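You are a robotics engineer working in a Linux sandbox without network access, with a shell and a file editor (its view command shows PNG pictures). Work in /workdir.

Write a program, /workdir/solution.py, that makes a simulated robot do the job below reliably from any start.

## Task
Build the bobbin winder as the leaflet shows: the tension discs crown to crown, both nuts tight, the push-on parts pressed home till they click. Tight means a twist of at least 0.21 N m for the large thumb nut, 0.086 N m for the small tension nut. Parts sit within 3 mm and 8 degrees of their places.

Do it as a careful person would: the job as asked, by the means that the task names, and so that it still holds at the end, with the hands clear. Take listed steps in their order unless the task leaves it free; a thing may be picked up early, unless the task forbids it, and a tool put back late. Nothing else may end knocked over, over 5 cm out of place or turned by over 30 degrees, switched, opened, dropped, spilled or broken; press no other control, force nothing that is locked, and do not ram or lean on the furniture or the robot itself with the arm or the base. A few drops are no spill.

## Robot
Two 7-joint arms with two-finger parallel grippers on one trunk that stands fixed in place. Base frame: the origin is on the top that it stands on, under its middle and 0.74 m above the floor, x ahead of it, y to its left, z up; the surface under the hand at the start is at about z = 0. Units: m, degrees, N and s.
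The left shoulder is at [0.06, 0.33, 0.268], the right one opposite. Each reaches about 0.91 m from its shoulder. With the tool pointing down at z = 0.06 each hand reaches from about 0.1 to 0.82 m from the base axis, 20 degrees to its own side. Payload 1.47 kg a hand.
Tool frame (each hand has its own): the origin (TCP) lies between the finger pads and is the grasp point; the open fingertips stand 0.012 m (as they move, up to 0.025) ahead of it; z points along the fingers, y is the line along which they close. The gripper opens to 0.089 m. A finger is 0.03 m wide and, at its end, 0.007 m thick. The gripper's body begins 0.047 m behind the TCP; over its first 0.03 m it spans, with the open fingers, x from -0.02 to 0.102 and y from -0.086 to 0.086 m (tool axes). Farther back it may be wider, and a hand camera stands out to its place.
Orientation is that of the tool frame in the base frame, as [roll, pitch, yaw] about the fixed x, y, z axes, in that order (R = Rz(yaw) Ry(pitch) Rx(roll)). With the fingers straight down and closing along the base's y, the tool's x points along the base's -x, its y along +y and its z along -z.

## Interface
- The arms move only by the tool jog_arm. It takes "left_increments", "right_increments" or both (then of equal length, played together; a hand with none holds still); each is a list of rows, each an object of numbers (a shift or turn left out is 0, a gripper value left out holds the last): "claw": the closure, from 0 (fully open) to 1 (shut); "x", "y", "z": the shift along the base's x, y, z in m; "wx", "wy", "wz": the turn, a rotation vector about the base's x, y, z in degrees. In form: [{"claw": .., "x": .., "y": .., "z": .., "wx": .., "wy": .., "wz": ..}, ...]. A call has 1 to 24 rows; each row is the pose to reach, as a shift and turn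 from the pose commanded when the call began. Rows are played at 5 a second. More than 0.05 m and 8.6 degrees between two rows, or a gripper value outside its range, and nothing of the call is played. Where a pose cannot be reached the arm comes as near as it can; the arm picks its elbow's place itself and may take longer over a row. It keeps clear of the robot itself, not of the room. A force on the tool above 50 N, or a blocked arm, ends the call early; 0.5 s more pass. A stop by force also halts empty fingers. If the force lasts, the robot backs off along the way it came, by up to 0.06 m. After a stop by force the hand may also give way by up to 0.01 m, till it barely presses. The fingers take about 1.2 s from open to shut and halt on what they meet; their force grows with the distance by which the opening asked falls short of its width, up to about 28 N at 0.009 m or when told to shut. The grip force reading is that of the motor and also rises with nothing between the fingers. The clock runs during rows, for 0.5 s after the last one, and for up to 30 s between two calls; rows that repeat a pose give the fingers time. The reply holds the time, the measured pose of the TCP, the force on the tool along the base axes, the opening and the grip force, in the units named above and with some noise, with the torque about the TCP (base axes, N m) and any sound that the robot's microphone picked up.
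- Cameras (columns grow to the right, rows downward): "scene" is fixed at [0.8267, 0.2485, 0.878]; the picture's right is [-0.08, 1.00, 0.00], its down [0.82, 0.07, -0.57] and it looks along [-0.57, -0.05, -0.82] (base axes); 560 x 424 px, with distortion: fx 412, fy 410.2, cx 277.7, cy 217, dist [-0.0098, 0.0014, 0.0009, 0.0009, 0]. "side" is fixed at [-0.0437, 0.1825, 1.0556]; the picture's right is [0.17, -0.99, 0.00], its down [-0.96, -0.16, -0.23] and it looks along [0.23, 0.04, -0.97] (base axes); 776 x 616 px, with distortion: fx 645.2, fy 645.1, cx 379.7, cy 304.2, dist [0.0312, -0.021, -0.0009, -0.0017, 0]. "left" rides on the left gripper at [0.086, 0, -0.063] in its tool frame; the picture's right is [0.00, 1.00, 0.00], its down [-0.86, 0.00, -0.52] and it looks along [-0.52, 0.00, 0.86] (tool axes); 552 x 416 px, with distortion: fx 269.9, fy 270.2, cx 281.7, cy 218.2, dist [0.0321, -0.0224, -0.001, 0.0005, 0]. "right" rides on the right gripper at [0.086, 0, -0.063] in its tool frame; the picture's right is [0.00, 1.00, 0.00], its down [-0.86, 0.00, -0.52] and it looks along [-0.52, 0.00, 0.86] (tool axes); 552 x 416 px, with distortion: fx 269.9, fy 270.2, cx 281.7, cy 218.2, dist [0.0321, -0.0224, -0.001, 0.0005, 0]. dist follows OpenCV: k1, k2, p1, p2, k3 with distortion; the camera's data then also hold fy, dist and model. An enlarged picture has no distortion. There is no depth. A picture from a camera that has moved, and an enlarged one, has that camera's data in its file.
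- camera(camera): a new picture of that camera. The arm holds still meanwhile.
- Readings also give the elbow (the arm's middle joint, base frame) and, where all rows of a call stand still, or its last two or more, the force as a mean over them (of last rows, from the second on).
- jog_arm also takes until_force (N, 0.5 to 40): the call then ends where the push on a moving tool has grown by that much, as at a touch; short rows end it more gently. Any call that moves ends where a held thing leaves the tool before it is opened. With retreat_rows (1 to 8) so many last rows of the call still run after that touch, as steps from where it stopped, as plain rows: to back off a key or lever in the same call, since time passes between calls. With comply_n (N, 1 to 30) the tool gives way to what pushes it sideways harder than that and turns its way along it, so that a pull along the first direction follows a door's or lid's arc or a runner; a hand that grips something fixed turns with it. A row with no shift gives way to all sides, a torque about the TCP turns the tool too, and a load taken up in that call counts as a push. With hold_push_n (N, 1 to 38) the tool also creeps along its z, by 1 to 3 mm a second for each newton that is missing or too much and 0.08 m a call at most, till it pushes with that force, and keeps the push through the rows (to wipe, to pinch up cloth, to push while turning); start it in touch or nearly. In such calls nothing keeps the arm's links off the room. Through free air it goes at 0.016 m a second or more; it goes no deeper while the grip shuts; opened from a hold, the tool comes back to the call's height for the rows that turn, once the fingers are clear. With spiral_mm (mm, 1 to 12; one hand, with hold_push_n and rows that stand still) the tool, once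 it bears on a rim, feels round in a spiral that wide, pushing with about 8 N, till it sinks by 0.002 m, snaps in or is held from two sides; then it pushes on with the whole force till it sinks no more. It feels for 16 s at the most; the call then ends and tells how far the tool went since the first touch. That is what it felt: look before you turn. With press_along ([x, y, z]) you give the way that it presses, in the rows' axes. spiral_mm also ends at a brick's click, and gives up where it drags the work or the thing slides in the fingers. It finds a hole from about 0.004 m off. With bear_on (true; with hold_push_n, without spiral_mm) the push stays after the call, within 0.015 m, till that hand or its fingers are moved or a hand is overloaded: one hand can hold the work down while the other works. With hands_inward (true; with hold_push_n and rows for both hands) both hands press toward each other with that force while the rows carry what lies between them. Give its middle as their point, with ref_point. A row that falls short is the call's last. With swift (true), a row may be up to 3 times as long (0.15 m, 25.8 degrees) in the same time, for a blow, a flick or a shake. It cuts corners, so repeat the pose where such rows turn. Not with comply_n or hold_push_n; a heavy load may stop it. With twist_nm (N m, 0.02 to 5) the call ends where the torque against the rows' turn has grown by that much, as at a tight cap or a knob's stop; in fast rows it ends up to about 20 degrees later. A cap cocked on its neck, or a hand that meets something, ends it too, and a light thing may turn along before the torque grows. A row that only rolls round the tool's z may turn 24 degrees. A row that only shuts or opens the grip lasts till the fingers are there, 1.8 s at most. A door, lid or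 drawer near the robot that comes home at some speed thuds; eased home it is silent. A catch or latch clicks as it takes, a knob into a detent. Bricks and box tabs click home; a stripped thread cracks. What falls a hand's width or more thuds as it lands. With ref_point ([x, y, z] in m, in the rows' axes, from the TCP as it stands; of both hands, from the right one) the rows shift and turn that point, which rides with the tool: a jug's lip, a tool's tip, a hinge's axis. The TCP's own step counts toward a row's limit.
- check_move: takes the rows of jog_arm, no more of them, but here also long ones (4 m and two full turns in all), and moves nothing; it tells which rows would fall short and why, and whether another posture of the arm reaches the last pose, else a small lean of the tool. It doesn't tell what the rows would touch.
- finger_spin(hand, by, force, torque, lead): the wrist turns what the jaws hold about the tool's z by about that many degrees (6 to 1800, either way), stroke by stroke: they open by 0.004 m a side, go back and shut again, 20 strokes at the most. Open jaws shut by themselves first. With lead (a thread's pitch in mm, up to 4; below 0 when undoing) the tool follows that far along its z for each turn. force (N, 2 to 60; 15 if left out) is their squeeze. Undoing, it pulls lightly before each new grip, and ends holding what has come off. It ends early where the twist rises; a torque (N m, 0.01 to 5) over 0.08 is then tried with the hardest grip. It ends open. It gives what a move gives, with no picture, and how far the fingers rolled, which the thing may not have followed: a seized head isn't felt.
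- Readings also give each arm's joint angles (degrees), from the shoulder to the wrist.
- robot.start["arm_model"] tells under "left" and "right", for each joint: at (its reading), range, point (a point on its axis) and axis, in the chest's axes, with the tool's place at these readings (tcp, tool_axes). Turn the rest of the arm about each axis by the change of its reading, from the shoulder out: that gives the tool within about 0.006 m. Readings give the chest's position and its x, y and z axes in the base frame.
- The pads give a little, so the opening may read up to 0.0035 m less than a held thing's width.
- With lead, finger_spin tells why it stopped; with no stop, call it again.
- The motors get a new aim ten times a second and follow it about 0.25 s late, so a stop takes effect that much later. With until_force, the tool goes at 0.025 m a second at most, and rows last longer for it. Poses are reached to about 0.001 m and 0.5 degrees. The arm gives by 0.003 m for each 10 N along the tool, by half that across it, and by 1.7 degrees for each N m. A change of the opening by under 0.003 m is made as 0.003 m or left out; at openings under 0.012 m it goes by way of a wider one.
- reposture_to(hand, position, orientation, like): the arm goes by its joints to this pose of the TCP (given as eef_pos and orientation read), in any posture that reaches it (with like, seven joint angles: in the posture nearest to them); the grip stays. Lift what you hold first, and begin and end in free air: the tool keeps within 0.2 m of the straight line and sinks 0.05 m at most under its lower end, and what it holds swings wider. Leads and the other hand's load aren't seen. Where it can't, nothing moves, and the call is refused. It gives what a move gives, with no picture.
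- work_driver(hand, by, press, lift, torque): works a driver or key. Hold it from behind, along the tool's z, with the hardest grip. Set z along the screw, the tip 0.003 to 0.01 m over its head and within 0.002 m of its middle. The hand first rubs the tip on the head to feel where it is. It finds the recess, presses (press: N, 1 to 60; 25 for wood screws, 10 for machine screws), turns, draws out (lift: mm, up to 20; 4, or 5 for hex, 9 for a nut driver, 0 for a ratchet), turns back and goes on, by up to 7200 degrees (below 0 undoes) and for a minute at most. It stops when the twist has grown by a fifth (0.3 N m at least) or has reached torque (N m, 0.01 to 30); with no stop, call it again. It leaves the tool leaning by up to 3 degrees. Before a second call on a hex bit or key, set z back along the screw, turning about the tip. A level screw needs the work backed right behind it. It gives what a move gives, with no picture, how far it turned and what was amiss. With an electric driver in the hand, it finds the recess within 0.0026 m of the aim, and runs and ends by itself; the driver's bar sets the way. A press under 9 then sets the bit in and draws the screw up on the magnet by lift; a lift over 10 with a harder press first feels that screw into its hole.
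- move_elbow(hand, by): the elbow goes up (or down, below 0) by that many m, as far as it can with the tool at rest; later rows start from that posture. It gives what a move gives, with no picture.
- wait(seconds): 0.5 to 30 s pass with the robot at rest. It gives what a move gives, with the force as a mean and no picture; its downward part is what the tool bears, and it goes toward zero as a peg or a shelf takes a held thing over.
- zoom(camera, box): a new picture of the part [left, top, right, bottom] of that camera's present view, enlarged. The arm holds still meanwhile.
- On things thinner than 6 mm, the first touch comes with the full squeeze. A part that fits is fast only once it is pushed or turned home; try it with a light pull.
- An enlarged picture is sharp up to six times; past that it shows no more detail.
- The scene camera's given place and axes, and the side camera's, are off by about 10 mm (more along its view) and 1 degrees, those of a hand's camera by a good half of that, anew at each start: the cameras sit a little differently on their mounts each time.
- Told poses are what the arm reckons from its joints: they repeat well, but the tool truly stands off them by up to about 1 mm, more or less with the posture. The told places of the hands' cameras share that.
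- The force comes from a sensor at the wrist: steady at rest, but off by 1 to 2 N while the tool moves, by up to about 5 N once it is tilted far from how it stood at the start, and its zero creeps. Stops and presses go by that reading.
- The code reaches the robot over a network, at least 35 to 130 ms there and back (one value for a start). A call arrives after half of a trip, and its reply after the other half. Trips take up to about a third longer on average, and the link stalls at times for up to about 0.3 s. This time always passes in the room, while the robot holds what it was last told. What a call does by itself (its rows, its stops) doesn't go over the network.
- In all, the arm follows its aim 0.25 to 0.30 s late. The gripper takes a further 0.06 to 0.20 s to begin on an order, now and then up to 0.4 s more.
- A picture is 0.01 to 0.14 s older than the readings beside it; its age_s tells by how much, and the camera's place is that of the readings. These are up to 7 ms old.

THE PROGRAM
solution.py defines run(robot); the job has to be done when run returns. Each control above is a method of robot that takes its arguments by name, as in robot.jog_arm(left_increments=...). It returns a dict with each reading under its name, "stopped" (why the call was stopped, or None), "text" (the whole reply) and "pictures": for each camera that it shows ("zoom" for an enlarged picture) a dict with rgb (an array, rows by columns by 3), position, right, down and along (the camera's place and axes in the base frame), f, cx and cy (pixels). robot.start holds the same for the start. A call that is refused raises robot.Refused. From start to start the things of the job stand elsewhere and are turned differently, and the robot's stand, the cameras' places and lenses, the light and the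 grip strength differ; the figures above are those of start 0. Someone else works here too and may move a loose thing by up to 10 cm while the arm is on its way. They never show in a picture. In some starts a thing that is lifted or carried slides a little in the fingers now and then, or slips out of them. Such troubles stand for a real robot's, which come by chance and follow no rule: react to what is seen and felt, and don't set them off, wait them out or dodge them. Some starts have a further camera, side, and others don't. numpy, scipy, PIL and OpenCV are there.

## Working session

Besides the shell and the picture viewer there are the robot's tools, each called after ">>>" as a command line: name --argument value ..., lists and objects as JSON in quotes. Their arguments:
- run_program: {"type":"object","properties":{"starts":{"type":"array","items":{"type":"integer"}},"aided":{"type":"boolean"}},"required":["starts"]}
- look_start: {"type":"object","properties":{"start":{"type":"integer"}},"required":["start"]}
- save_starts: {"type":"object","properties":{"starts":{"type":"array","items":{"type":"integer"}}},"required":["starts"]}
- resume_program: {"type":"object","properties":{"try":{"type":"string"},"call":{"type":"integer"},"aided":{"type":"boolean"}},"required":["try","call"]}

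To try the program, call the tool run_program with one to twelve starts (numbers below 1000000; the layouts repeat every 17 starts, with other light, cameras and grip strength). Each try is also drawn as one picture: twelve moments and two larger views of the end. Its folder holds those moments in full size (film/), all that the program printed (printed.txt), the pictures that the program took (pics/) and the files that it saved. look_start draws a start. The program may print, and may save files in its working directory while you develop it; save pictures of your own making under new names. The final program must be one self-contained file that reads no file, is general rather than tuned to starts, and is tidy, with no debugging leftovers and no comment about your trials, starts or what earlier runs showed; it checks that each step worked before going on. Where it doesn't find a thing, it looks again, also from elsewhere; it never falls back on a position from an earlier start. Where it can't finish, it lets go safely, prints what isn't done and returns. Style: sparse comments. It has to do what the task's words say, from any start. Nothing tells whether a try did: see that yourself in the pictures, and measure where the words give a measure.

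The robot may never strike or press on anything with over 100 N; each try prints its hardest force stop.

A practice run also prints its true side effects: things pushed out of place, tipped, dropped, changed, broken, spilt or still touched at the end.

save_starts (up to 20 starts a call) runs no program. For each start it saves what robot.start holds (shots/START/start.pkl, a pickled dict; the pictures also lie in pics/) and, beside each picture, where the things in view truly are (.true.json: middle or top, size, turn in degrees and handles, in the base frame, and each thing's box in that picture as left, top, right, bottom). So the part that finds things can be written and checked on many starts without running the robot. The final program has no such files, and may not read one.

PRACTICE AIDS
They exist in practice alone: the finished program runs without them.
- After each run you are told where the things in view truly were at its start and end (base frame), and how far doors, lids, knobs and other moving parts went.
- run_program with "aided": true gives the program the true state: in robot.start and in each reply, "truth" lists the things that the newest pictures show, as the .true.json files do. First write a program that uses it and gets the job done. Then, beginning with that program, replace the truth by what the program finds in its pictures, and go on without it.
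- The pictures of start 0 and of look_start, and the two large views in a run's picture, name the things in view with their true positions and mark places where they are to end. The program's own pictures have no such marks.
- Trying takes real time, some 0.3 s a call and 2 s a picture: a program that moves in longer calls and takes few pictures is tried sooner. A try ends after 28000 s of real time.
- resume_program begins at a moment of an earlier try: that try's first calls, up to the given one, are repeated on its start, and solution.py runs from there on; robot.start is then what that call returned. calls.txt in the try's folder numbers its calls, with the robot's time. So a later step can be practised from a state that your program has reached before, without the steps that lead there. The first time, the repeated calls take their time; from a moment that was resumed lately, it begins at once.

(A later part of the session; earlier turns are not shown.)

```bash
cd /workdir; cat src/20_arm.py
```

```text
# ---------------------------------------------------------------- moving

Block = namedtuple('Block', 'pose half rounding')
Option = namedtuple('Option', 'cost hand tag width pose hover joints low_joints')
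FULL_OPENING = 89
SELF_CLEARANCE = 18  # about how near the robot lets its parts come to each other
NOTHING = np.zeros((0, 4))
JOINT_STIFFNESS = np.array([790, 1140, 1140, 1540, 450, 550, 220])  # N m a radian

# Spheres round the links of the right arm as it stands straight up: link, x, y, z from its foot, radius.
ARM_SPHERES = np.array([
    [0, 15, 0, 62, 64], [0, 0, 0, 120, 50], [1, 0, 0, 180, 50], [1, 0, 0, 225, 50], [1, 0, -4, 268, 54],
    [2, 0, 76, 268, 50], [2, 0, 80, 320, 46], [2, 0, 76, 378, 48], [2, 0, 0, 380, 50], [2, 0, 0, 445, 46],
    [3, 5, 0, 500, 46], [3, 52, 5, 561, 48], [4, 52, -70, 561, 44], [4, 20, -75, 605, 40],
    [4, -20, -70, 655, 44], [4, -25, 0, 660, 46], [4, -25, 0, 715, 42], [5, -25, 0, 760, 42],
    [5, -25, -35, 800, 38], [5, -25, -65, 850, 34], [5, -25, -62, 904, 42], [6, -25, 0, 904, 42],
    [6, -65, 0, 905, 42], [6, -101, 0, 890, 44], [6, -101, 0, 950, 42]], float)
ARM_LINK = ARM_SPHERES[:, 0].astype(int)


def cylinder(foot, radius, height):
    return Block(foot @ frame(height / 2 * Z), (0, 0, height / 2), radius)


def box(base, low, high):
    low, high = np.array(low, float), np.array(high, float)
    return Block(base @ frame((low + high) / 2), (high - low) / 2, 0)


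MAST = [cylinder(frame(), 50, 45), cylinder(frame(), 38, 92), box(frame(), (-120, -25, 88), (72, 25, 108)),
        cylinder(frame((0, 0, 100), -16.7 * Y), 21, 800), box(frame(), (-330, -110, 820), (-100, 110, 1000))]
BULGE = cylinder(frame((15.5, 0, 20)), 63.5, 80)
FOOT = [cylinder(frame(), 64, 12), BULGE, box(frame(), (-110, -30, 0), (0, 30, 55))]


def distances(blocks, spheres):
    """The gap from each sphere (x, y, z, radius) to the nearest of the blocks."""
    gaps, centres = np.full(spheres.shape[:-1], 150.0), spheres[..., :3].reshape(-1, 3)
    low, high = centres.min(0, initial=1e4) - 150, centres.max(0, initial=-1e4) + 150
    for pose, half, rounding in blocks:
        if norm(np.clip(place_of(pose), low, high) - place_of(pose)) > sum(half) + rounding:
            continue
        local = abs((spheres[..., :3] - place_of(pose)) @ pose[:3, :3]) - half
        x, y, z = np.moveaxis(local, -1, 0)
        across = np.hypot(np.maximum(x, 0), np.maximum(y, 0)) + np.minimum(np.maximum(x, y), 0) - rounding
        outside = np.hypot(np.maximum(across, 0), np.maximum(z, 0))
        gaps = np.minimum(gaps, outside + np.minimum(np.maximum(across, z), 0))
    return gaps - spheres[..., 3]


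def carried(poses, spheres):
    centres = np.einsum('nij,kj->nki', poses[:, :3, :3], spheres[:, :3]) + place_of(poses)[:, None]
    return np.concatenate([centres, np.broadcast_to(spheres[:, 3:], (*centres.shape[:2], 1))], -1)


def sphere_gap(a, b):
    gaps = norm(a[:, :, None, :3] - b[:, None, :, :3]) - a[:, :, None, 3] - b[:, None, :, 3]
    return gaps.min((1, 2))


def finger_spheres(width):
    tip, y = tip_reach(width), width / 2
    half = [(x, y + 3.5, tip - back, 3.5) for x in (-11.5, -4, 4, 11.5) for back in (3.5, 12)]
    half += [(x, y + 6, tip - back, 6) for x in (-9.5, 0, 9.5) for back in (23, 35)]
    half += [(x, y + out, tip - 0.5, 0.5) for x in (-14.5, 14.5) for out in (0.5, 6.5)]
    return np.vstack([half, np.array(half) * [1, -1, 1, 1]])


def palm_spheres(width):
    tip, y = tip_reach(width), width / 2
    half = [(0, y + 10, tip - 43, 12), (0, y + 25, tip - 53, 12), (0, y + 38, tip - 65, 13), (0, 31, -59, 24),
            (14, 43, -46, 10), (-14, 43, -46, 10), (14, 16, -46, 10), (-14, 16, -46, 10), (0, 24, -90, 32),
            (0, 16, -122, 40)]
    middle = [(0, 0, -59, 24), (0, 0, -160, 44), (-42, 0, -88, 22), (-42, 0, -106, 22), (92, 0, -72, 27),
              (70, 0, -96, 11), (52, 0, -110, 11), (0, -48, -152, 14)]
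    return np.vstack([half, np.array(half) * [1, -1, 1, 1], middle])


def length_of(postures):
    """About how far the hand travels through these postures."""
    return (abs(np.diff(postures, axis=0)) @ [600, 600, 450, 450, 250, 250, 110]).sum()


def downward(yaw, tilt=0):
    """Fingers down with the camera toward yaw; a positive tilt lowers the camera."""
    return frame(turn=yaw * Z) @ frame(turn=tilt * Y) @ frame(turn=180 * X)


class Hand:
    """One arm: its kinematics, its latest readings and what is known of its camera."""

    def __init__(self, start, side):
        model = start['arm_model'][side]
        chest = 1000 * np.array(start['chest position'])
        self.side, self.limits = side, np.radians(model['range']) + [0.07, -0.07]
        self.points, self.axes = 1000 * np.array(model['point']) + chest, unit(np.array(model['axis'], float))
        tool = frame(1000 * np.array(model['tcp']) + chest)
        tool[:3, :3] = Rotation.from_matrix(np.array(model['tool_axes']).T).as_matrix()
        upright = self.links(-np.radians([model['at']]))[0]
        self.tool = upright[7] @ tool
        self.points = np.array([apply(link, point) for link, point in zip(upright, self.points)])
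        self.axes = np.array([link[:3, :3] @ axis for link, axis in zip(upright, self.axes)])
        self.foot, self.sense = self.points[0] * [1, 1, 0], np.sign(self.axes[0, 2])
        self.shape = np.c_[ARM_SPHERES[:, 1:4] * [1, self.sense, 1] + self.foot, ARM_SPHERES[:, 4]]
        self.mount, self.plate, self.hover, self.balked = np.eye(4), None, 0, []
        self.empty()
        self.read(start)
        self.aim = self.pose

    def empty(self):
        self.held, self.held_width, self.grip, self.came_from, self.load = None, 0, None, None, NOTHING

    def read(self, reply):
        if self.side + '_eef_pos' in reply:
            self.pose = frame(1000 * np.array(reply[self.side + '_eef_pos']))
            self.pose[:3, :3] = Rotation.from_euler('xyz', reply[self.side + '_orientation'], True).as_matrix()
            self.joints = np.radians(reply[self.side + '_joint angles'])
            self.width = 1000 * reply[self.side + '_width']
            self.force = np.array(reply[self.side + '_contact_force'])
            self.torque = np.array(reply[self.side + '_ft_torque'])

    def links(self, joints):
        links = np.tile(np.eye(4), (len(joints), 8, 1, 1))
        for j in range(7):
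            cross, step = np.cross(np.eye(3), self.axes[j]), links[:, j + 1]
            angle = joints[:, j, None, None]
            step[:, :3, :3] += np.sin(angle) * cross + (1 - np.cos(angle)) * (cross @ cross)
            step[:, :3, 3] = self.points[j] - step[:, :3, :3] @ self.points[j]
            links[:, j + 1] = links[:, j] @ step
        return links

    def tools(self, joints):
        return self.links(joints)[:, 7] @ self.tool

    def spheres(self, joints):
        links = self.links(joints)[:, ARM_LINK]
        centres = np.einsum('nkij,kj->nki', links[..., :3, :3], self.shape[:, :3]) + place_of(links)
        return np.concatenate([centres, np.broadcast_to(self.shape[:, 3:], (*centres.shape[:2], 1))], -1)

    def hinges(self, links, points):
        """Each joint's axis, and how fast it moves a point that rides on the tool."""
        axes = np.einsum('njab,jb->nja', links[:, :7, :3, :3], self.axes)
        pivots = np.einsum('njab,jb->nja', links[:, :7, :3, :3], self.points) + place_of(links[:, :7])
        return axes, np.cross(axes, points[:, None] - pivots)

    def give(self):
        """How the tool shifts and turns for each newton that pushes it up."""
        (axes,), (speeds,) = self.hinges(self.links(self.joints[None]), place_of(self.pose)[None])
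        angles, along = speeds[:, 2] / 1000 / JOINT_STIFFNESS, axis_of(self.pose)
        return np.r_[angles @ speeds + 0.11 * Z + 0.17 * along[2] * along, np.degrees(angles @ axes)]

    def solve(self, poses, joints, swivel=None, rounds=30):
        """Joint angles for the poses, from a first guess, and which of them got there."""
        joints = np.array(joints, float)
        for count in range(rounds):
            links = self.links(joints)
            tools = links[:, 7] @ self.tool
            turn = Rotation.from_matrix(poses[:, :3, :3] @ tools[:, :3, :3].transpose(0, 2, 1)).as_rotvec()
            error = np.c_[place_of(poses - tools) / 300, turn]
            axes, speeds = self.hinges(links, place_of(tools))
            slopes = np.concatenate([speeds / 300, axes], 2)
            step = np.zeros_like(joints)
            if swivel is not None and count < rounds - 6:
                step[:, 2] = 0.7 * (swivel - joints[:, 2])
            rest = error - np.einsum('nj,njk->nk', step, slopes)
            step += (slopes @ np.linalg.solve(slopes.transpose(0, 2, 1) @ slopes + 1e-3 * np.eye(6), rest[..., None]))[..., 0]
            joints += step * np.minimum(1, 0.5 / (abs(step).max(1, keepdims=True) + 1e-9))
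            joints[:, :6] = np.clip(joints[:, :6], *self.limits[:6].T)
            joints[:, 6] = (joints[:, 6] + np.pi) % (2 * np.pi) - np.pi
        return joints, (norm(error) < 3e-3) & (abs(joints[:, 6]) < self.limits[6, 1])

    def postures(self, poses, swivel):
        wrist = place_of(poses) - 240 * axis_of(poses) - self.foot
        guess = np.tile([0, -0.2, 0, 1.9, 0, 1.4, 0], (len(poses), 1))
        guess[:, 0] = self.sense * np.arctan2(wrist[:, 1], wrist[:, 0]) - 0.8 * swivel
        guess[:, 2] = swivel
        tools = self.tools(guess)
        guess[:, 6] = np.sign(self.axes[6] @ axis_of(self.tool)) * np.arctan2(
            (poses[:, :3, 0] * tools[:, :3, 1]).sum(1), (poses[:, :3, 0] * tools[:, :3, 0]).sum(1))
        return self.solve(poses, guess, swivel)


class Rig:
    """The robot's controls, with moves planned round the things that are known."""

    def __init__(self, robot):
        self.robot, self.busy, self.snaps, self.still = robot, None, 0, False
        self.hands = [Hand(robot.start, side) for side in ('left', 'right')]
        feet = [block._replace(pose=moved(block.pose, hand.foot)) for hand in self.hands for block in FOOT]
        self.things = {'bench': [box(frame(), (-2000, -2000, -200), (2000, 2000, 0))], 'mast': MAST, 'feet': feet}
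        self.random, self.last_seen = np.random.default_rng(0), {}

    def other(self, hand):
        return self.hands[hand is self.hands[0]]

    def call(self, control, **arguments):
        try:
            reply = getattr(self.robot, control)(**arguments)
        except self.robot.Refused as refusal:
            raise Trouble(f'{control} was refused: {refusal}') from refusal
        self.still = control in ('wait', 'zoom')
        self.snaps += any(line.startswith('heard') and ('snap' in line or 'click' in line)
                          for line in reply['text'].splitlines())
        for hand in self.hands:
            hand.read(reply)
        return reply

    def blocks(self, skip=()):
        return [block for name, blocks in self.things.items() if name not in skip for block in blocks]

    def hand_room(self, poses, width, load=NOTHING, near=(), held=()):
        """The room round a hand; its fingers may touch the things in near, and all of it those in held."""
        fine = carried(poses, np.vstack([finger_spheres(width), load]))
        return np.minimum(distances(self.blocks((*near, *held)), fine).min(1),
                          distances(self.blocks(held), carried(poses, palm_spheres(width))).min(1))

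    def arm_room(self, hand, joints, width, other_joints=None):
        """The room between an arm and the things, and between it and the robot itself."""
        links, other = hand.spheres(joints), self.other(hand)
        palm = carried(hand.tools(joints), np.vstack([palm_spheres(width), finger_spheres(width)[::7], hand.load]))
        outer = np.concatenate([links[:, ARM_LINK >= 5], palm], 1)
        moving = np.concatenate([links[:, ARM_LINK >= 2], palm], 1)
        rest = other.spheres(other.joints[None])[:, ARM_LINK < 2] if other_joints is None else self.body(other, other_joints)
        things = distances(self.blocks(('feet',)), links[:, ARM_LINK >= 2]).min(1) - 10
        return things, np.minimum(sphere_gap(outer, links[:, ARM_LINK <= 2]), sphere_gap(moving, rest))

    def body(self, hand, joints):
        joints = np.atleast_2d(joints)
        hand_shape = np.vstack([palm_spheres(FULL_OPENING), finger_spheres(FULL_OPENING)[::7]])
        return np.concatenate([hand.spheres(joints), carried(hand.tools(joints), hand_shape)], 1)

    def options(self, hand, poses, width, rise=0, costs=0, near=(), held=()):
        """The poses that a hand can take, coming straight down from rise above them; the best first."""
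        poses = np.array(poses).reshape(-1, 4, 4)
        costs, rise = np.broadcast_to(costs, len(poses)), np.broadcast_to(rise, len(poses))
        room, found = np.where(norm(place_of(poses) - hand.foot) < 900, 150.0, 0), []
        for share in np.linspace(0, 1, 1 + int(np.ceil(rise.max(initial=0) / 15))):
            index = np.flatnonzero(room > 0.5)
            room[index] = np.minimum(room[index], self.hand_room(raised(poses, share * rise)[index], width, near=near, held=held))
        index = np.flatnonzero(room > 0.5)
        for swivel in (0, -0.7, 0.7) if len(index) else ():
            hovers = raised(poses, rise)[index]
            high, reached = hand.postures(hovers, swivel)
            low, reached_low = hand.solve(poses[index], high, rounds=8)
            things, robot = np.minimum(self.arm_room(hand, high, width), self.arm_room(hand, low, width))
            gaps, shunned = np.minimum(things, robot), 1 - np.tanh((robot - SELF_CLEARANCE) / 4)
            strain = np.maximum(abs(low - hand.limits.mean(1)) - np.diff(hand.limits).T / 2 + 0.3, 0).sum(1)
            balked = sum((abs(hovers - pose)[:, :3] < (0.2, 0.2, 0.2, 15)).all((1, 2)) for pose in hand.balked)
            cost = (costs[index] + 3 * balked + 4 * np.exp(-room[index] / 4) + 4 * np.exp(-np.maximum(gaps, -20) / 15) + 4 * strain
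                    + 0.3 * abs(high - hand.joints).max(1) + 0.4 * abs(swivel) + 6 * shunned
                    + (norm(place_of(hovers) - hand.foot) / 620) ** 6)
            good = reached & reached_low & (gaps > -8) & (abs(high - low).max(1) < 1)
            found += [Option(cost[k], hand, index[k], width, poses[index[k]], hovers[k], high[k], low[k])
                      for k in np.flatnonzero(good)]
        return sorted(found, key=lambda option: option.cost)

    def route(self, hand, goal):
        """Postures that lead to the goal, as low as the things between allow."""
        def room(joints):
            things, robot = self.arm_room(hand, joints, hand.width, self.other(hand).joints)
            return np.c_[self.hand_room(hand.tools(joints), hand.width, hand.load), things, robot]

        def free(a, b):
            sweep = np.linspace(a, b, int(length_of([a, b]) / 18) + 2)
            return all((room(part) >= need).all() for part in (sweep[::4], sweep))

        ends = np.array([hand.joints, goal])
        need = np.minimum(room(ends).min(0) - 1.5, [12, 10, SELF_CLEARANCE + 7])
        if free(*ends):
            return [goal]
        poses, trees = hand.tools(ends), [[ends[:1]], [ends[1:]]]
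        for lift in (25, 55, 90, 140, 220):
            heights = np.maximum(poses[:, 2, 3].min() + lift - poses[:, 2, 3], 0)
            stops, reached = hand.solve(raised(poses, heights), ends, rounds=12)
            good = [reached[k] and free(ends[k], stops[k]) for k in (0, 1)]
            for k in np.flatnonzero(good):
                trees[k].append(np.array([ends[k], stops[k]]))
            first, last = trees[0][-1], trees[1][-1]
            if any(good) and free(first[-1], last[-1]):
                return [*first[1:], *last[::-1]]
        best, longest = None, np.inf
        for count in range(400):
            first, last = (tree[self.random.integers(len(tree))][-1] for tree in trees)
            share = np.clip(self.random.normal(0.5, [0.3] * 6 + [0.6]), 0, 1)
            via = first + share * (last - first) + self.random.normal(0, min(0.1 + count / 200, 0.5), 7)
            via = np.clip(via, *hand.limits.T)
            if length_of([ends[0], via, ends[1]]) < longest and free(via, via):
                ways = [sorted((np.vstack([path, via]) for path in tree), key=length_of)[:5] for tree in trees]
                first, last = (next((path for path in paths if free(*path[-2:])), None) for paths in ways)
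                for tree, path in zip(trees, (first, last)):
                    tree += [] if path is None else [path]
                if first is not None and last is not None and length_of(first) + length_of(last) < longest:
                    best, longest = [*first[1:], *last[-2::-1]], 0.95 * (length_of(first) + length_of(last))
        return best

    def swing(self, hand, joints, pose=None, halvings=2):
        """Moves the arm by its joints, in shorter legs if need be; where a pose is given, any posture of it will do."""
        start, target = hand.pose, hand.tools(joints[None])[0] if pose is None else pose
        try:
            reply = self.call('reposture_to', hand=hand.side, position=(place_of(target) / 1000).tolist(),
                              orientation=Rotation.from_matrix(target[:3, :3]).as_euler('xyz', True).tolist(),
                              like=np.degrees(joints).tolist())
        except Trouble:
            return (halvings > 0 and self.swing(hand, (hand.joints + joints) / 2, None, halvings - 1)
                    and self.swing(hand, joints, pose, halvings - 1))
        arrived = not reply['stopped'] and norm(place_of(hand.pose - target)) < 10
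        hand.aim = target if arrived else hand.pose
        self.check_hold(hand, reply)
        if reply['stopped']:
            way = unit(place_of(target - start))
            self.things['met'] = [cylinder(frame(place_of(hand.pose) + 60 * way - 40 * Z), 40, 80)]
            self.jog(hand, moved(hand.aim, -min(40, norm(place_of(hand.pose - start))) * way))
            raise Trouble('the arm met something')
        return arrived and (pose is not None or abs(hand.joints - joints).max() < 0.4)

    def travel(self, hand, goal, pose):
        """Takes the arm to a posture through free air, planning anew if a leg fails; tells whether it got there."""
        for _ in range(3):
            stops = self.route(hand, goal)
            if stops is None:
                break
            if all(min(abs(joints - hand.joints).max(), abs(joints - goal).max()) < 0.02 or self.swing(hand, joints)
                   for joints in stops[:-1]):
                return self.swing(hand, goal, pose)
        return False

    def check_hold(self, hand, reply):
        if hand.held and (hand.width < 0.6 * hand.held_width or 'left the tool' in (reply['stopped'] or '')):
            name, self.last_seen[hand.held] = hand.held, place_of(hand.pose @ hand.grip)
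            hand.empty()
            raise Trouble(f'the {name} slipped out of the fingers')

    def make_room(self, hand, postures):
        """Parks the other arm out of the way of these postures; tells whether they are clear."""
        other, busy = self.other(hand), self.body(hand, postures).reshape(1, -1, 4)

        def gap(joints):
            return sphere_gap(self.body(other, joints)[:, 5:], busy)[0]

        if gap(other.joints) < 50:
            poses = [moved(downward(yaw + turn), other.foot + apply(frame(turn=yaw * Z), (reach, 0, height)))
                     for yaw in np.sign(other.foot[1]) * np.arange(-60, 121, 15)
                     for reach, height in ((200, 330), (270, 420), (360, 380)) for turn in range(0, 360, 90)]
            options = [option for option in self.options(other, poses, other.width)[:150]
                       if gap(option.joints) > gap(other.joints) + 8]
            options.sort(key=lambda option: option.cost + 9 * np.exp(-gap(option.joints) / 50))
            any(self.travel(other, option.joints, option.hover) for option in options[:12:3])
        return gap(other.joints) > 3

    def reach(self, options):
        """Goes to the hover of the best option that works out, sets empty jaws for it, and returns that option."""
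        failed = []
        for option in sorted(options, key=lambda option: option.cost):
            hand = option.hand
            alike = sum(2 if abs(option.joints - tried.joints).max() < 0.4 else norm(turn_between(option.pose, tried.pose)) < 14
                        for tried in failed if tried.hand is hand)
            if alike > 1 or len(failed) > 5:
                continue
            if not hand.held and hand.width > option.width + 2:
                self.set_jaws(hand, option.width)
            postures = np.vstack([np.linspace(hand.joints, option.joints, 6), option.low_joints])
            if ((self.make_room(hand, postures) or self.make_room(hand, postures[-2:]))
                    and self.travel(hand, option.joints, option.hover) and self.can_jog(hand, option.pose)):
                self.busy, hand.hover = hand, option.hover[2, 3]
                if not hand.held and hand.width < option.width - 2:
                    self.set_jaws(hand, option.width)
                return option
            failed.append(option)
            hand.balked.append(option.hover)
        return None

    def rows(self, hand, target, width=None, step=40):
        shift, turn = place_of(target - hand.aim), turn_between(hand.aim, target)
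        count = int(np.clip(np.ceil(max(norm(shift) / step, norm(turn) / 8)), 1, 22))
        claw = {} if width is None else {'claw': float(np.clip(1 - width / FULL_OPENING, 0, 1))}
        return [dict(zip(('x', 'y', 'z', 'wx', 'wy', 'wz'), (np.r_[shift / 1000, turn] * k / count).tolist()), **claw)
                for k in range(1, count + 1)]

    def can_jog(self, hand, target):
        if max(norm(place_of(target - hand.pose)), norm(turn_between(hand.pose, target))) < 3:
            return True
        reply = self.robot.check_move(**{hand.side + '_increments': self.rows(hand, target)})
        return 'fall short' not in reply['text']

    def jog(self, hand, target, width=None, step=40, dwell=0, **manner):
        """Moves straight to a target; tells whether something stopped the move."""
        rows = self.rows(hand, target, width, step)
        reply = self.call('jog_arm', **{hand.side + '_increments': (rows + rows[-1:] * dwell)[:24]}, **manner)
        if reply['stopped']:
            way = unit(place_of(target - hand.aim))
            target = moved(target, way * (way @ place_of(hand.pose - target)))
        slack = 3 + 0.6 * norm(hand.force)
        astray = norm(place_of(hand.pose - target)) > slack or norm(turn_between(hand.pose, target)) > slack
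        hand.aim = hand.pose if astray else target
        self.check_hold(hand, reply)
        return bool(reply['stopped'])

    def set_jaws(self, hand, width):
        self.jog(hand, hand.aim, width, dwell=1)

    def withdraw(self, hand):
        """Goes straight up to the height from which the hand came down."""
        if hand.hover > hand.aim[2, 3] + 1:
            self.jog(hand, raised(hand.aim, hand.hover - hand.aim[2, 3]))

    def ease(self, hand, target, home, floor, limit, twist=0, slow_to=0):
        """Works a hand down the axis of `home`, where the thing that it pushes lies when the tool is at the target.

        The steps are short down to the height slow_to and wherever there is a push. They allow for the arm's give and
        yield to side forces, and a thing that sticks is twisted to and fro. It ends at the height floor, at a snap,
        or stuck under more than limit(height) newtons, and returns the height.
        """
        grip, rest, give, snaps = inverse(target) @ home, hand.force, hand.give(), self.snaps
        drift, before = np.zeros(6), np.inf
        for count in range(70):
            (*astray, height), push = place_of(inverse(home) @ hand.pose @ grip), hand.force - rest
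            stuck, before = push[2] > 2 and before - height < 0.6, height
            #L log('   ease h %.2f' % height, 'off', np.array(astray), 'F', push, 'drift', drift[:2], 'rot', turn_between(target, hand.pose), 'w %.1f' % hand.width, 'stuck' * int(stuck))
            if height < floor + 0.3 or self.snaps > snaps or push[2] > limit(height) + 4 * (not stuck):
                break
            drift[:2] = np.clip(drift[:2] + 0.12 * push[:2] - 0.5 * home[:2, :2] @ astray, -3, 3)
            free = push[2] < 2 and slow_to > height > max(floor, 0) + 7
            step = height - max(floor, 0) - 3 if free else min(2 - 0.5 * stuck, height - floor)
            level = place_of(inverse(home) @ hand.aim @ grip)[2] - step
            pose = home @ frame(level * Z, (stuck and push[2] > 5) * (-1) ** count * twist * Z) @ inverse(grip)
            sag = give * [1, 1, 0, 1, 1, 1] * (max(push[2], 0) + stuck * step / give[2])
            if not free:
                self.jog(hand, shifted(pose, drift - sag), dwell=1)
            elif self.jog(hand, shifted(pose, drift), step=4, until_force=4):
                slow_to = place_of(inverse(home) @ hand.pose @ grip)[2] - 4
        if norm(push) > 3:
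            self.jog(hand, shifted(home @ frame(height * Z) @ inverse(grip), drift), step=4)
        return height

    def zoom(self, hand, point, span):
        """A picture, about span mm high, of a point as the hand's camera sees it now."""
        if not self.still:
            self.call('wait', seconds=0.5)
        picture = self.robot.start['pictures'][hand.side]
        size = np.array(np.shape(picture['rgb'])[1::-1])
        local = apply(inverse(hand.pose @ CAMERA @ hand.mount), point)
        depth = max(local[2], 20)
        half = size / 2 * np.clip(span * picture['f'] / depth / size[1], 1 / 6, 0.99)
        middle = np.clip(local[:2] / depth * picture['f'] + (picture['cx'], picture['cy']), half + 1, size - half - 1)
        reply = self.call('zoom', camera=hand.side, box=np.r_[middle - half, middle + half].round().astype(int).tolist())
        return View(reply['pictures']['zoom'], hand.mount, hand.pose, hand.width)

    def in_sight(self, eyes, point, skip=()):
        """The least gap between the lines of sight to a point and the things in the way."""
        rays = np.atleast_2d(np.array(eyes) - point)
        line = np.atleast_2d(point)[:, None] + rays[:, None] * np.linspace(0.1, 0.8, 22)[:, None]
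        line = np.concatenate([line, np.zeros((*line.shape[:2], 1))], -1)
        columns = [cylinder(frame(hand.foot), 52, 320) for hand in self.hands]
        return distances(self.blocks(('bench', 'plate', 'board', *skip)) + columns, line).min(1)
```

```bash
cd /workdir; cat src/30_kit.py src/40_find.py
```

```text
# ---------------------------------------------------------------- the kit

TOP = 12  # height of the plate and of the peg board
PLATE, BOARD = Slab(268.6, 122.6, TOP), Slab(159.6, 159.6, TOP)
PEG_PITCH, PEG_SHOULDER = 55, 20
LEAFLET_WIDTH, LEAFLET_HEIGHT, LEAFLET_SLOPE = 420, 310, 60
SITES = {'axle': (-70, 0), 'pin': (-0.6, 0), 'post': (52, -32), 'guide hole': (52, 35), 'spool hole': (105, 12)}
CRANK_RADIUS, CRANK_FOOT = 42, 9.2


def ring(bore, radius, height, inner, outer):
    return Solid([(bore, inner), (bore + inner, 0), (radius - outer, 0), (radius, outer), (radius, height - outer),
                  (radius - outer, height), (bore + inner, height), (bore, height - inner)])


def stud(collar, shoulder, radius, height, chamfer):
    return Solid([(0, 0), (collar, 0), (collar, shoulder - 0.5), (collar - 0.5, shoulder), (radius, shoulder),
                  (radius, height - chamfer), (radius - chamfer, height), (0, height)])


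def upside_down(solid):
    return Solid((solid.outline * [1, -1] + [0, solid.height])[::-1])


HOLE = Solid([(0, 0), (3.45, 0), (3.45, 0.02), (0, 0.02)])
SCREW = Solid([(0, 0), (4.5, 0), (4.5, 1), (3.7, 2), (0, 2)])
CRANK_PIN = Solid([(0, 0), (3, 0), (3, 15.4), (2, 16.4), (0, 16.4)])
FIXTURES = {'axle': stud(12, 6, 4, 44, 1.5), 'pin': stud(8, 4, 3, 17.5, 1), 'post': stud(7.5, 12, 3, 46, 1.3),
            'guide hole': HOLE, 'spool hole': HOLE}
SCREWS = [(u, v, 0) for u in (-124.2, 124.2) for v in (-51.1, 51.1)]
DISC = Solid([(3.33, 0), (13, 0), (13, 1.5), (10, 2.63), (7, 3.45), (3.33, 4)])

BUSH = ring(4.25, 8, 24.3, 1, 1)
SPINDLE = Solid([(0, 0), (12.1, 0), (12.5, 0.4), (12.5, 1.4), (12, 1.9), (9, 1.9), (9, 20.9), (8, 21.9), (2.9, 21.9),
                 (2.9, 34.9), (1.9, 35.9), (0, 35.9)])
BOBBIN = Solid([(3.1, 0), (10.2, 0), (10.2, 1.2), (4.8, 1.2), (4.8, 10.3), (10.2, 10.3), (10.2, 11.5), (3.5, 11.5),
                (3.1, 11.1)])
WHEEL = Solid([(8.26, 1), (9.26, 0), (53.5, 0), (55, 1.5), (55, 7.7), (53.5, 9.2), (50.8, 9.2), (50.75, 9.15),
               (49.6, 9.15), (49.55, 9.2), (16, 9.2), (16, 21.6), (15.4, 22.2), (8.76, 22.2), (8.26, 21.7)])
THUMB_NUT = Solid([(4.3, 0), (9, 0), (9, 3), (14, 3), (14, 14.5), (13.5, 15), (4.9, 15), (4.3, 14.4)])
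KNOB = Solid([(0, 0), (8.2, 0), (9, 0.8), (9, 17.5), (10.5, 23), (10.5, 30), (9.7, 32.4), (7.5, 34), (0, 34)])
GUIDE_POST = Solid([(0, 0), (2, 0), (3, 1), (3, 8), (7, 8), (7, 24), (4.2, 27), (4.2, 29), (7, 32), (7, 39.5),
                    (6.2, 41), (4.5, 42), (0, 42)])
SPOOL_PIN = Solid([(0, 0), (2, 0), (3, 1), (3, 8), (9, 8), (9, 15.2), (8.2, 16), (3.25, 16), (3.25, 85), (2.25, 86),
                   (0, 86)])
PIN_TIP = Solid([(0, 85), (3.25, 85), (2.25, 86), (0, 86)])
SPOOL = Solid([(3.7, 0), (13.5, 0), (13.5, 4.1), (10.5, 4.1), (12.5, 8), (12.5, 47.5), (10.5, 51.4), (13.5, 51.4),
               (13.5, 55.5), (3.7, 55.5)])
STOPPER = Solid([(3.2, 0), (14, 0), (14, 2.3), (13.5, 2.8), (8, 2.8), (8, 12.3), (7.3, 13), (4, 13), (3.2, 12.2)])

# The jaws take a part by a width at a height, their tips that much deeper.
Hold = namedtuple('Hold', 'width height depth')

# The parts in the leaflet's order. Each slides a way along its host, till its foot is seat above the host's foot.
Part = namedtuple('Part', 'solid tint holds host way seat')
PARTS = {
    'bush': Part(BUSH, 'brass', [Hold(16, 17, 8)], 'axle', 38, 6),
    'spindle': Part(SPINDLE, 'steel', [Hold(18, 17, 10)], 'pin', 13.5, 4),
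    'tyre': Part(ring(9.17, 14, 8, 1, 1.6), 'black', [Hold(28, 4, 3)], 'spindle', 19.9, 2),
    'bobbin': Part(BOBBIN, 'steel', [Hold(20.4, 6, 6)], 'spindle', 13.9, 22),
    'wheel': Part(WHEEL, 'red', [Hold(32, 17, 5.5)], 'axle', 23.9, 6.4),
    'washer': Part(ring(4.34, 12.5, 2.4, 0.6, 0.5), 'steel', [Hold(25, 1.2, 4)], 'axle', 13.7, 30.3),
    'large nut': Part(THUMB_NUT, 'brass', [Hold(28, 9, 5)], 'axle', 11.3, 32.7),
    'knob': Part(KNOB, 'wood', [Hold(21, 26, 8)], 'crank pin', 16.4, 0),
    'lower disc': Part(DISC, 'steel', [Hold(26, 0.8, 4)], 'post', 34, 12),
    'upper disc': Part(upside_down(DISC), 'steel', [Hold(26, 3.2, 4)], 'post', 30, 16),
    'spring': Part(ring(4.8, 6.3, 14.2, 0.5, 0.5), 'black', [Hold(12.6, 9, 6)], 'post', 26, 20),
    'small nut': Part(ring(3.3, 10.4, 12, 0.6, 0.5), 'black', [Hold(20.8, 7, 4.5)], 'post', 12, 34),
    'guide post': Part(GUIDE_POST, 'white', [Hold(14, 35, 16), Hold(14, 18, 16)], 'guide hole', 8, -8),
    'spool pin': Part(SPOOL_PIN, 'steel', [Hold(6.5, 44, 16)], 'spool hole', 8, -8),
    'felt': Part(ring(3.9, 16, 4, 0.7, 0.5), 'red', [Hold(32, 2, 4)], 'spool pin', 70, 16),
    'spool': Part(SPOOL, 'green', [Hold(27, 52, 12)], 'spool pin', 66, 20),
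    'stopper': Part(STOPPER, 'blue', [Hold(16, 9, 4.5), Hold(28, 1.4, 4)], 'spool pin', 10.5, 75.5)}
REVERSIBLE = ('bush', 'tyre', 'bobbin', 'washer', 'spring', 'small nut', 'felt', 'spool')
SNUG = ('bush', 'spindle', 'bobbin', 'wheel')
PUSH_ON = ('tyre', 'knob', 'guide post', 'spool pin', 'stopper')
NUTS = {'large nut': (1.25, 0.21), 'small nut': (1.0, 0.086)}  # pitch and least twist in N m

# Ranges of log(red / green), log(blue / green) and log(green).
TINTS = {'brass': ((0, 0.9), (-4, -0.6), (0, 9)), 'wood': ((0.2, 0.6), (-0.85, -0.35), (3.6, 9)),
         'red': ((0.55, 4), (-0.6, 0.3), (0, 9)), 'green': ((-4, -0.2), (-0.5, 0.2), (0, 9)),
         'blue': ((-4, 0), (0.25, 4), (0, 9)), 'black': ((-0.3, 0.35), (-0.35, 0.25), (0, 3.9)),
         'steel': ((-0.2, 0.4), (-0.35, 0.2), (3.5, 9)), 'white': ((-0.2, 0.3), (-0.3, 0.2), (3.8, 9))}


def tint_match(name, colours, distance):
    """From 0 to 1, how well colours suit a part; steel mirrors any colour, so from close by its outline has to do."""
    tint, light = PARTS[name].tint, np.log(colours.reshape(-1, 3) + 10)
    hues, (low, high) = np.c_[light[:, ::2] - light[:, 1:2], light[:, 1]], np.transpose(TINTS[tint])
    share = ((hues > low) & (hues < high)).all(1).sum() / max(len(hues), 1)
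    return np.clip(4 * share, 0.8 * (tint == 'steel' and distance < 230), 1)


def on_plate(plate, site, height=0):
    return plate @ frame((*SITES[site], height))


def plate_bodies(plate):
    return ([(solid, on_plate(plate, site)) for site, solid in FIXTURES.items()]
            + [(SCREW, plate @ frame(at)) for at in SCREWS])


def blocks_of(solid, pose):
    """Upright cylinders that fill a body."""
    levels = np.unique(solid.outline[:, 1])
    radii = [np.flatnonzero(solid.mask[int((a + b) / 2 / solid.GRAIN) + 4]).max(initial=0) * solid.GRAIN + 0.3
             for a, b in zip(levels, levels[1:])]
    runs = []
    for low, high, radius in zip(levels, levels[1:], radii):
        if runs and abs(radius - runs[-1][2]) < 2.5:
            runs[-1] = (runs[-1][0], high, max(radius, runs[-1][2]))
        else:
            runs.append((low, high, radius))
    return [cylinder(pose @ frame(low * Z), radius, high - low) for low, high, radius in runs]


def crank_of(wheel):
    return wheel @ frame((CRANK_RADIUS, 0, CRANK_FOOT))


def bodies_of(name, pose):
    return [(PARTS[name].solid, pose)] + [(CRANK_PIN, crank_of(pose))] * (name == 'wheel')


def skin_of(solid):
    """Small spheres over the outside of a body."""
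    return np.array([(r * np.cos(angle), r * np.sin(angle), z, 1) for r, z in solid.outline
                     for angle in np.linspace(0, 2 * np.pi, int(np.clip(r, 8, 24)), False)])


# ---------------------------------------------------------------- finding things

YAWS = np.arange(0, 360, 15)


class Bench(Rig):
    """Finds the plate, the leaflet, the peg board and the loose parts."""

    def __init__(self, robot):
        super().__init__(robot)
        self.plate = self.room = self.board = self.leaflet = None
        self.start_shape = np.vstack([self.body(hand, hand.joints)[0] for hand in self.hands])

    def ready_hands(self):
        return sorted((hand for hand in self.hands if hand.plate is not None), key=lambda hand: hand is not self.busy)

    def look(self, hands, point, distance, span, yaws=YAWS, yaw_costs=0, skip=()):
        """Brings a hand's camera to see a point from this distance; returns the hand and its picture."""
        poses, costs = [], []
        for tilt in (0, -18, 18):
            for yaw, cost in zip(yaws, np.broadcast_to(yaw_costs, len(yaws))):
                pose = downward(yaw, tilt)
                poses.append(moved(pose, point - apply(pose, CAMERA_AT + distance * unit(np.array([-0.47, 0, 1])))))
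                costs.append(cost + abs(tilt) / 18)
        sight = self.in_sight([apply(pose, CAMERA_AT) for pose in poses], point, ('unseen', *skip))
        costs = costs + 6 * np.exp(-np.maximum(sight, 0) / (0.12 * span))
        options = [option._replace(cost=option.cost + (hand is not hands[0]))
                   for hand in hands for option in self.options(hand, poses, FULL_OPENING, costs=costs)]
        option = self.reach(options)
        return (None, None) if option is None else (option.hand, self.zoom(option.hand, point, span))

    def set_plate(self, plate):
        self.plate = plate
        self.room = plate if place_of(plate) @ plate[:3, 1] > 0 else plate @ frame(turn=180 * Z)
        self.room = moved(self.room, -place_of(self.room) * Z)
        self.things['plate'] = [box(plate, -PLATE.half - TOP * Z, PLATE.half)]
        for site in ('axle', 'pin', 'post'):
            self.things[site] = blocks_of(FIXTURES[site], on_plate(plate, site))

    def set_leaflet(self, foot, half_width):
        """The leaflet leans back from its foot line, and the bench may end right behind it."""
        self.leaflet = (foot, half_width)
        slope = foot @ frame(turn=LEAFLET_SLOPE * X)
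        depth = LEAFLET_HEIGHT * np.cos(np.radians(LEAFLET_SLOPE))
        self.things['leaflet'] = [box(slope, (-half_width, -4, -60), (half_width, LEAFLET_HEIGHT, 6)),
                                  box(foot, (-half_width, 0.6 * depth, 0), (half_width, 1.3 * depth, 160))]
        own = np.vstack([self.start_shape, [(*hand.foot, 150) for hand in self.hands]])
        local = apply(inverse(self.room), own[:, :3])
        back = max(apply(inverse(self.room), place_of(foot))[1] + depth, (local[:, 1] + own[:, 3]).max())
        left, right = min(-580, local[:, 0].min() - 150), max(580, local[:, 0].max() + 300)
        self.things['walls'] = [box(self.room, low, high) for low, high in (
            ((-2000, back, 0), (2000, 2000, 2000)), ((-2000, -2000, 0), (left, 2000, 2000)),
            ((right, -2000, 0), (2000, 2000, 2000)))]

    def find_plate(self):
        """Finds the plate, with the hands kept high and over the ground that the arms covered at the start."""
        for hand in self.hands:
            self.jog(hand, moved(hand.aim, max(0, 400 - hand.pose[2, 3]) * Z), FULL_OPENING)
        self.things['unseen'] = [box(frame(), (-900, -900, 0), (900, 900, 95))]
        sides = [frame(turn=yaw * Z) for yaw in YAWS[::2]]
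        reaches = [(self.start_shape[:, :3] @ side[:3, 0] + self.start_shape[:, 3]).max() for side in sides]
        self.things['walls'] = [box(side, (max(reach, 250) + 10, -2000, 0), (2000, 2000, 2000))
                                for side, reach in zip(sides, reaches)]
        for distance in (470, 520, 490, 560):
            pictures = [self.call('camera', camera=name)['pictures'][name] for name in self.robot.start['pictures']]
            guesses = [find_dark_slab(View(picture), PLATE, TOP) for picture in pictures]
            for _, guess in sorted(guesses, key=lambda guess: -guess[0] + 9 * (norm(place_of(guess[1])) > 750))[:3]:
                nearer = sorted(self.hands, key=lambda hand: norm(hand.foot - place_of(guess)))
                hand, view = self.look(nearer, place_of(guess), distance, 330,
                                       yaw_costs=self.random.uniform(0, 1, len(YAWS)))
                if view is not None and self.confirm_plate(view):
                    return hand
        raise Impasse('the base plate was not found')

    def confirm_plate(self, view):
        rough, found = find_dark_slab(view, PLATE, TOP)[1], []
        for way in (rough, rough @ frame(turn=180 * Z)):
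            def bodies(x):
                return [(view, *body) for body in plate_bodies(shifted(way, x))]

            x = fit_from_afar(bodies, np.zeros(6), [15, 15, 9, 0.7, 0.7, 3], 35)
            shares = [view.support(solid, pose, slack=1.2)[0] for _, solid, pose in bodies(x)]
            found.append((np.mean(shares[:len(FIXTURES)]), shifted(way, x)))
        (worse, _), (better, plate) = sorted(found, key=lambda entry: entry[0])
        #L log('   plate %.2f %.2f' % (worse, better), place_of(plate))
        if better < max(0.4, worse + 0.15):
            return False
        self.set_plate(frame((*place_of(plate)[:2], TOP), heading(plate[:3, 0]) * Z))
        self.set_leaflet(self.room @ frame((40, 140, 0)), 320)
        return True

    def calibrate(self, hand):
        """Learns how the camera truly sits on the hand, and where the plate stands by this arm's reckoning."""
        views, seen, plate = [], [], self.plate
        for height, along in ((240, 0), (200, -40), (170, 40), (125, -65), (125, 65), (125, 0)):
            crowding = sum((3 * np.cos(np.radians(YAWS - yaw) / 2) ** 8 for yaw in seen), 0 * YAWS)
            poses = [moved(downward(yaw), apply(plate, (share * along, 0, height)))
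                     for share in (1, 0.5, 0) for yaw in YAWS]
            costs = np.add.outer([0, 2, 4], crowding).ravel()
            option = self.reach(self.options(hand, poses, FULL_OPENING, costs=costs))
            if option is not None:
                seen.append(heading(option.pose[:, 0]))
                views.append(self.zoom(hand, place_of(option.pose) - (height - 10) * Z, height))
        if len(views) < 3:
            return

        def bodies(x):
            listed = plate_bodies(shifted(plate, np.r_[x[6:9], 0, 0, x[9]]))
            for view in views:
                view.set_mount(frame(x[:3], x[3:6]))
            return [(view, solid, pose) for view in views for solid, pose in listed]

        sigma = np.array([7, 7, 9, 0.8, 0.8, 0.8, 12, 12, 0.05, 3])
        x = fit_from_afar(bodies, fit_from_afar(bodies, np.zeros(10), sigma, 27), sigma, 12)
        x = fit(bodies, x, sigma, [2.5, 1.5, 1, 0.7])
        plate, x[6:] = shifted(plate, np.r_[x[6:9], 0, 0, x[9]]), 0
        x[8] = self.feel_plate(hand, plate) - plate[2, 3]
        x[:3] += x[8] * CAMERA[:3, :3].T @ -Z
        x = fit(bodies, x, sigma, [1, 0.7, 0.5, 0.5])
        if np.median([view.support(solid, pose, slack=0.4)[0] for view, solid, pose in bodies(x)
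                      if view.shows(place_of(pose))]) > 0.3:
            hand.mount, hand.plate = frame(x[:3], x[3:6]), shifted(plate, np.r_[x[6:9], 0, 0, x[9]])

    def feel_plate(self, hand, plate):
        """The height of the plate's top, by a light touch of the shut fingertips."""
        reach = tip_reach(10)
        poses = [moved(downward(yaw), apply(plate, (u, v, reach + 5))) for yaw in YAWS
                 for u, v in ((5, 38), (-25, -38), (-25, 38))]
        option = self.reach(self.options(hand, poses, 10, rise=85, near=('plate',), held=('unseen',)))
        level = plate[2, 3]
        if option is not None:
            self.jog(hand, option.pose)
            if self.jog(hand, raised(option.pose, -9), step=1, until_force=3):
                level = np.clip(hand.pose[2, 3] - reach, level - 2, level + 2)
            self.withdraw(hand)
        return level

    def find_leaflet(self, hand):
        """Finds the line where the bench's colour gives way to the whiter paper."""
        toward = heading(-self.room[:3, 1])
        _, view = self.look([hand], apply(self.room, (40, 170, 0)), 450, 600, toward + np.array([0, -15, 15]))
        if view is None:
            return
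        us, vs, count = np.arange(-400, 480, 2), np.arange(90, 360, 2), LEAFLET_WIDTH // 2
        found = []
        for yaw in np.arange(-14, 14.1, 1):
            base = self.room @ frame(turn=yaw * Z)
            image, shown = view.from_above(base, us, vs)
            white = np.where(shown, np.log((image[..., 2] + 8) / (image[..., 1] + 8)), np.nan)
            rise = np.nan_to_num(np.clip(white[6:] - white[:-6], -0.12, 0.12)).astype(np.float32)
            found.append((cv2.GaussianBlur(cv2.blur(rise, (count, 1)), (1, 7), 1.5), base))
        score, base = max(found, key=lambda entry: entry[0].max())
        row = score.max(1).argmax()
        likely = us[score[row] > 0.96 * score.max()]
        if score.max() > 0.03:
            self.set_leaflet(base @ frame(((likely[0] + likely[-1]) / 2, vs[row + 3], 0)),
                             (LEAFLET_WIDTH + likely[-1] - likely[0]) / 2 + 5)

    def find_board(self, view):
        back = inverse(self.plate)
        contrast, rough = find_dark_slab(view, BOARD, TOP, lambda at: (abs(apply(back, at)) < PLATE.half + 8)[..., :2].all(-1))
        if contrast < 0.35:
            return
        starts = [shifted(rough, np.r_[rough[:3, :2] @ (u, v), 0, 0, 0]) for u in (-7, 0, 7) for v in (-7, 0, 7)]
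        poses = [shifted(start, fit(lambda x: [(view, BOARD, shifted(start, x))], np.zeros(6), [6, 6, 0.1, 0.1, 0.1, 3],
                                    [4, 3, 2, 1.5])) for start in starts]
        board = max(poses + [self.board] * (self.board is not None), key=lambda pose: view.support(BOARD, pose, slack=1)[0])
        self.board = board
        self.things['board'] = [box(self.board, -BOARD.half - TOP * Z, BOARD.half)]
        self.things['pegs'] = [cylinder(self.board @ frame((u * PEG_PITCH, v * PEG_PITCH, 0)), 6.5, 11)
                               for u in (-1, 0, 1) for v in (-1, 0, 1)]

    def in_view(self, view, points):
        """Whether the picture shows these places on the bench, and some room round them."""
        framed = view.shows(points[:, None] + 16 * np.array([X, -X, Y, -Y])).all(1) & (norm(points - view.eye) < 560)
        return framed & (self.in_sight(view.eye, points, ('unseen', 'pegs', *PARTS, *SITES)) > 2)

    def on_bench(self, points):
        solid = [block for name in ('leaflet', 'walls', 'mast', 'feet') for block in self.things[name]]
        return distances(solid, np.c_[points, np.full(len(points), 4)]) > 0
```

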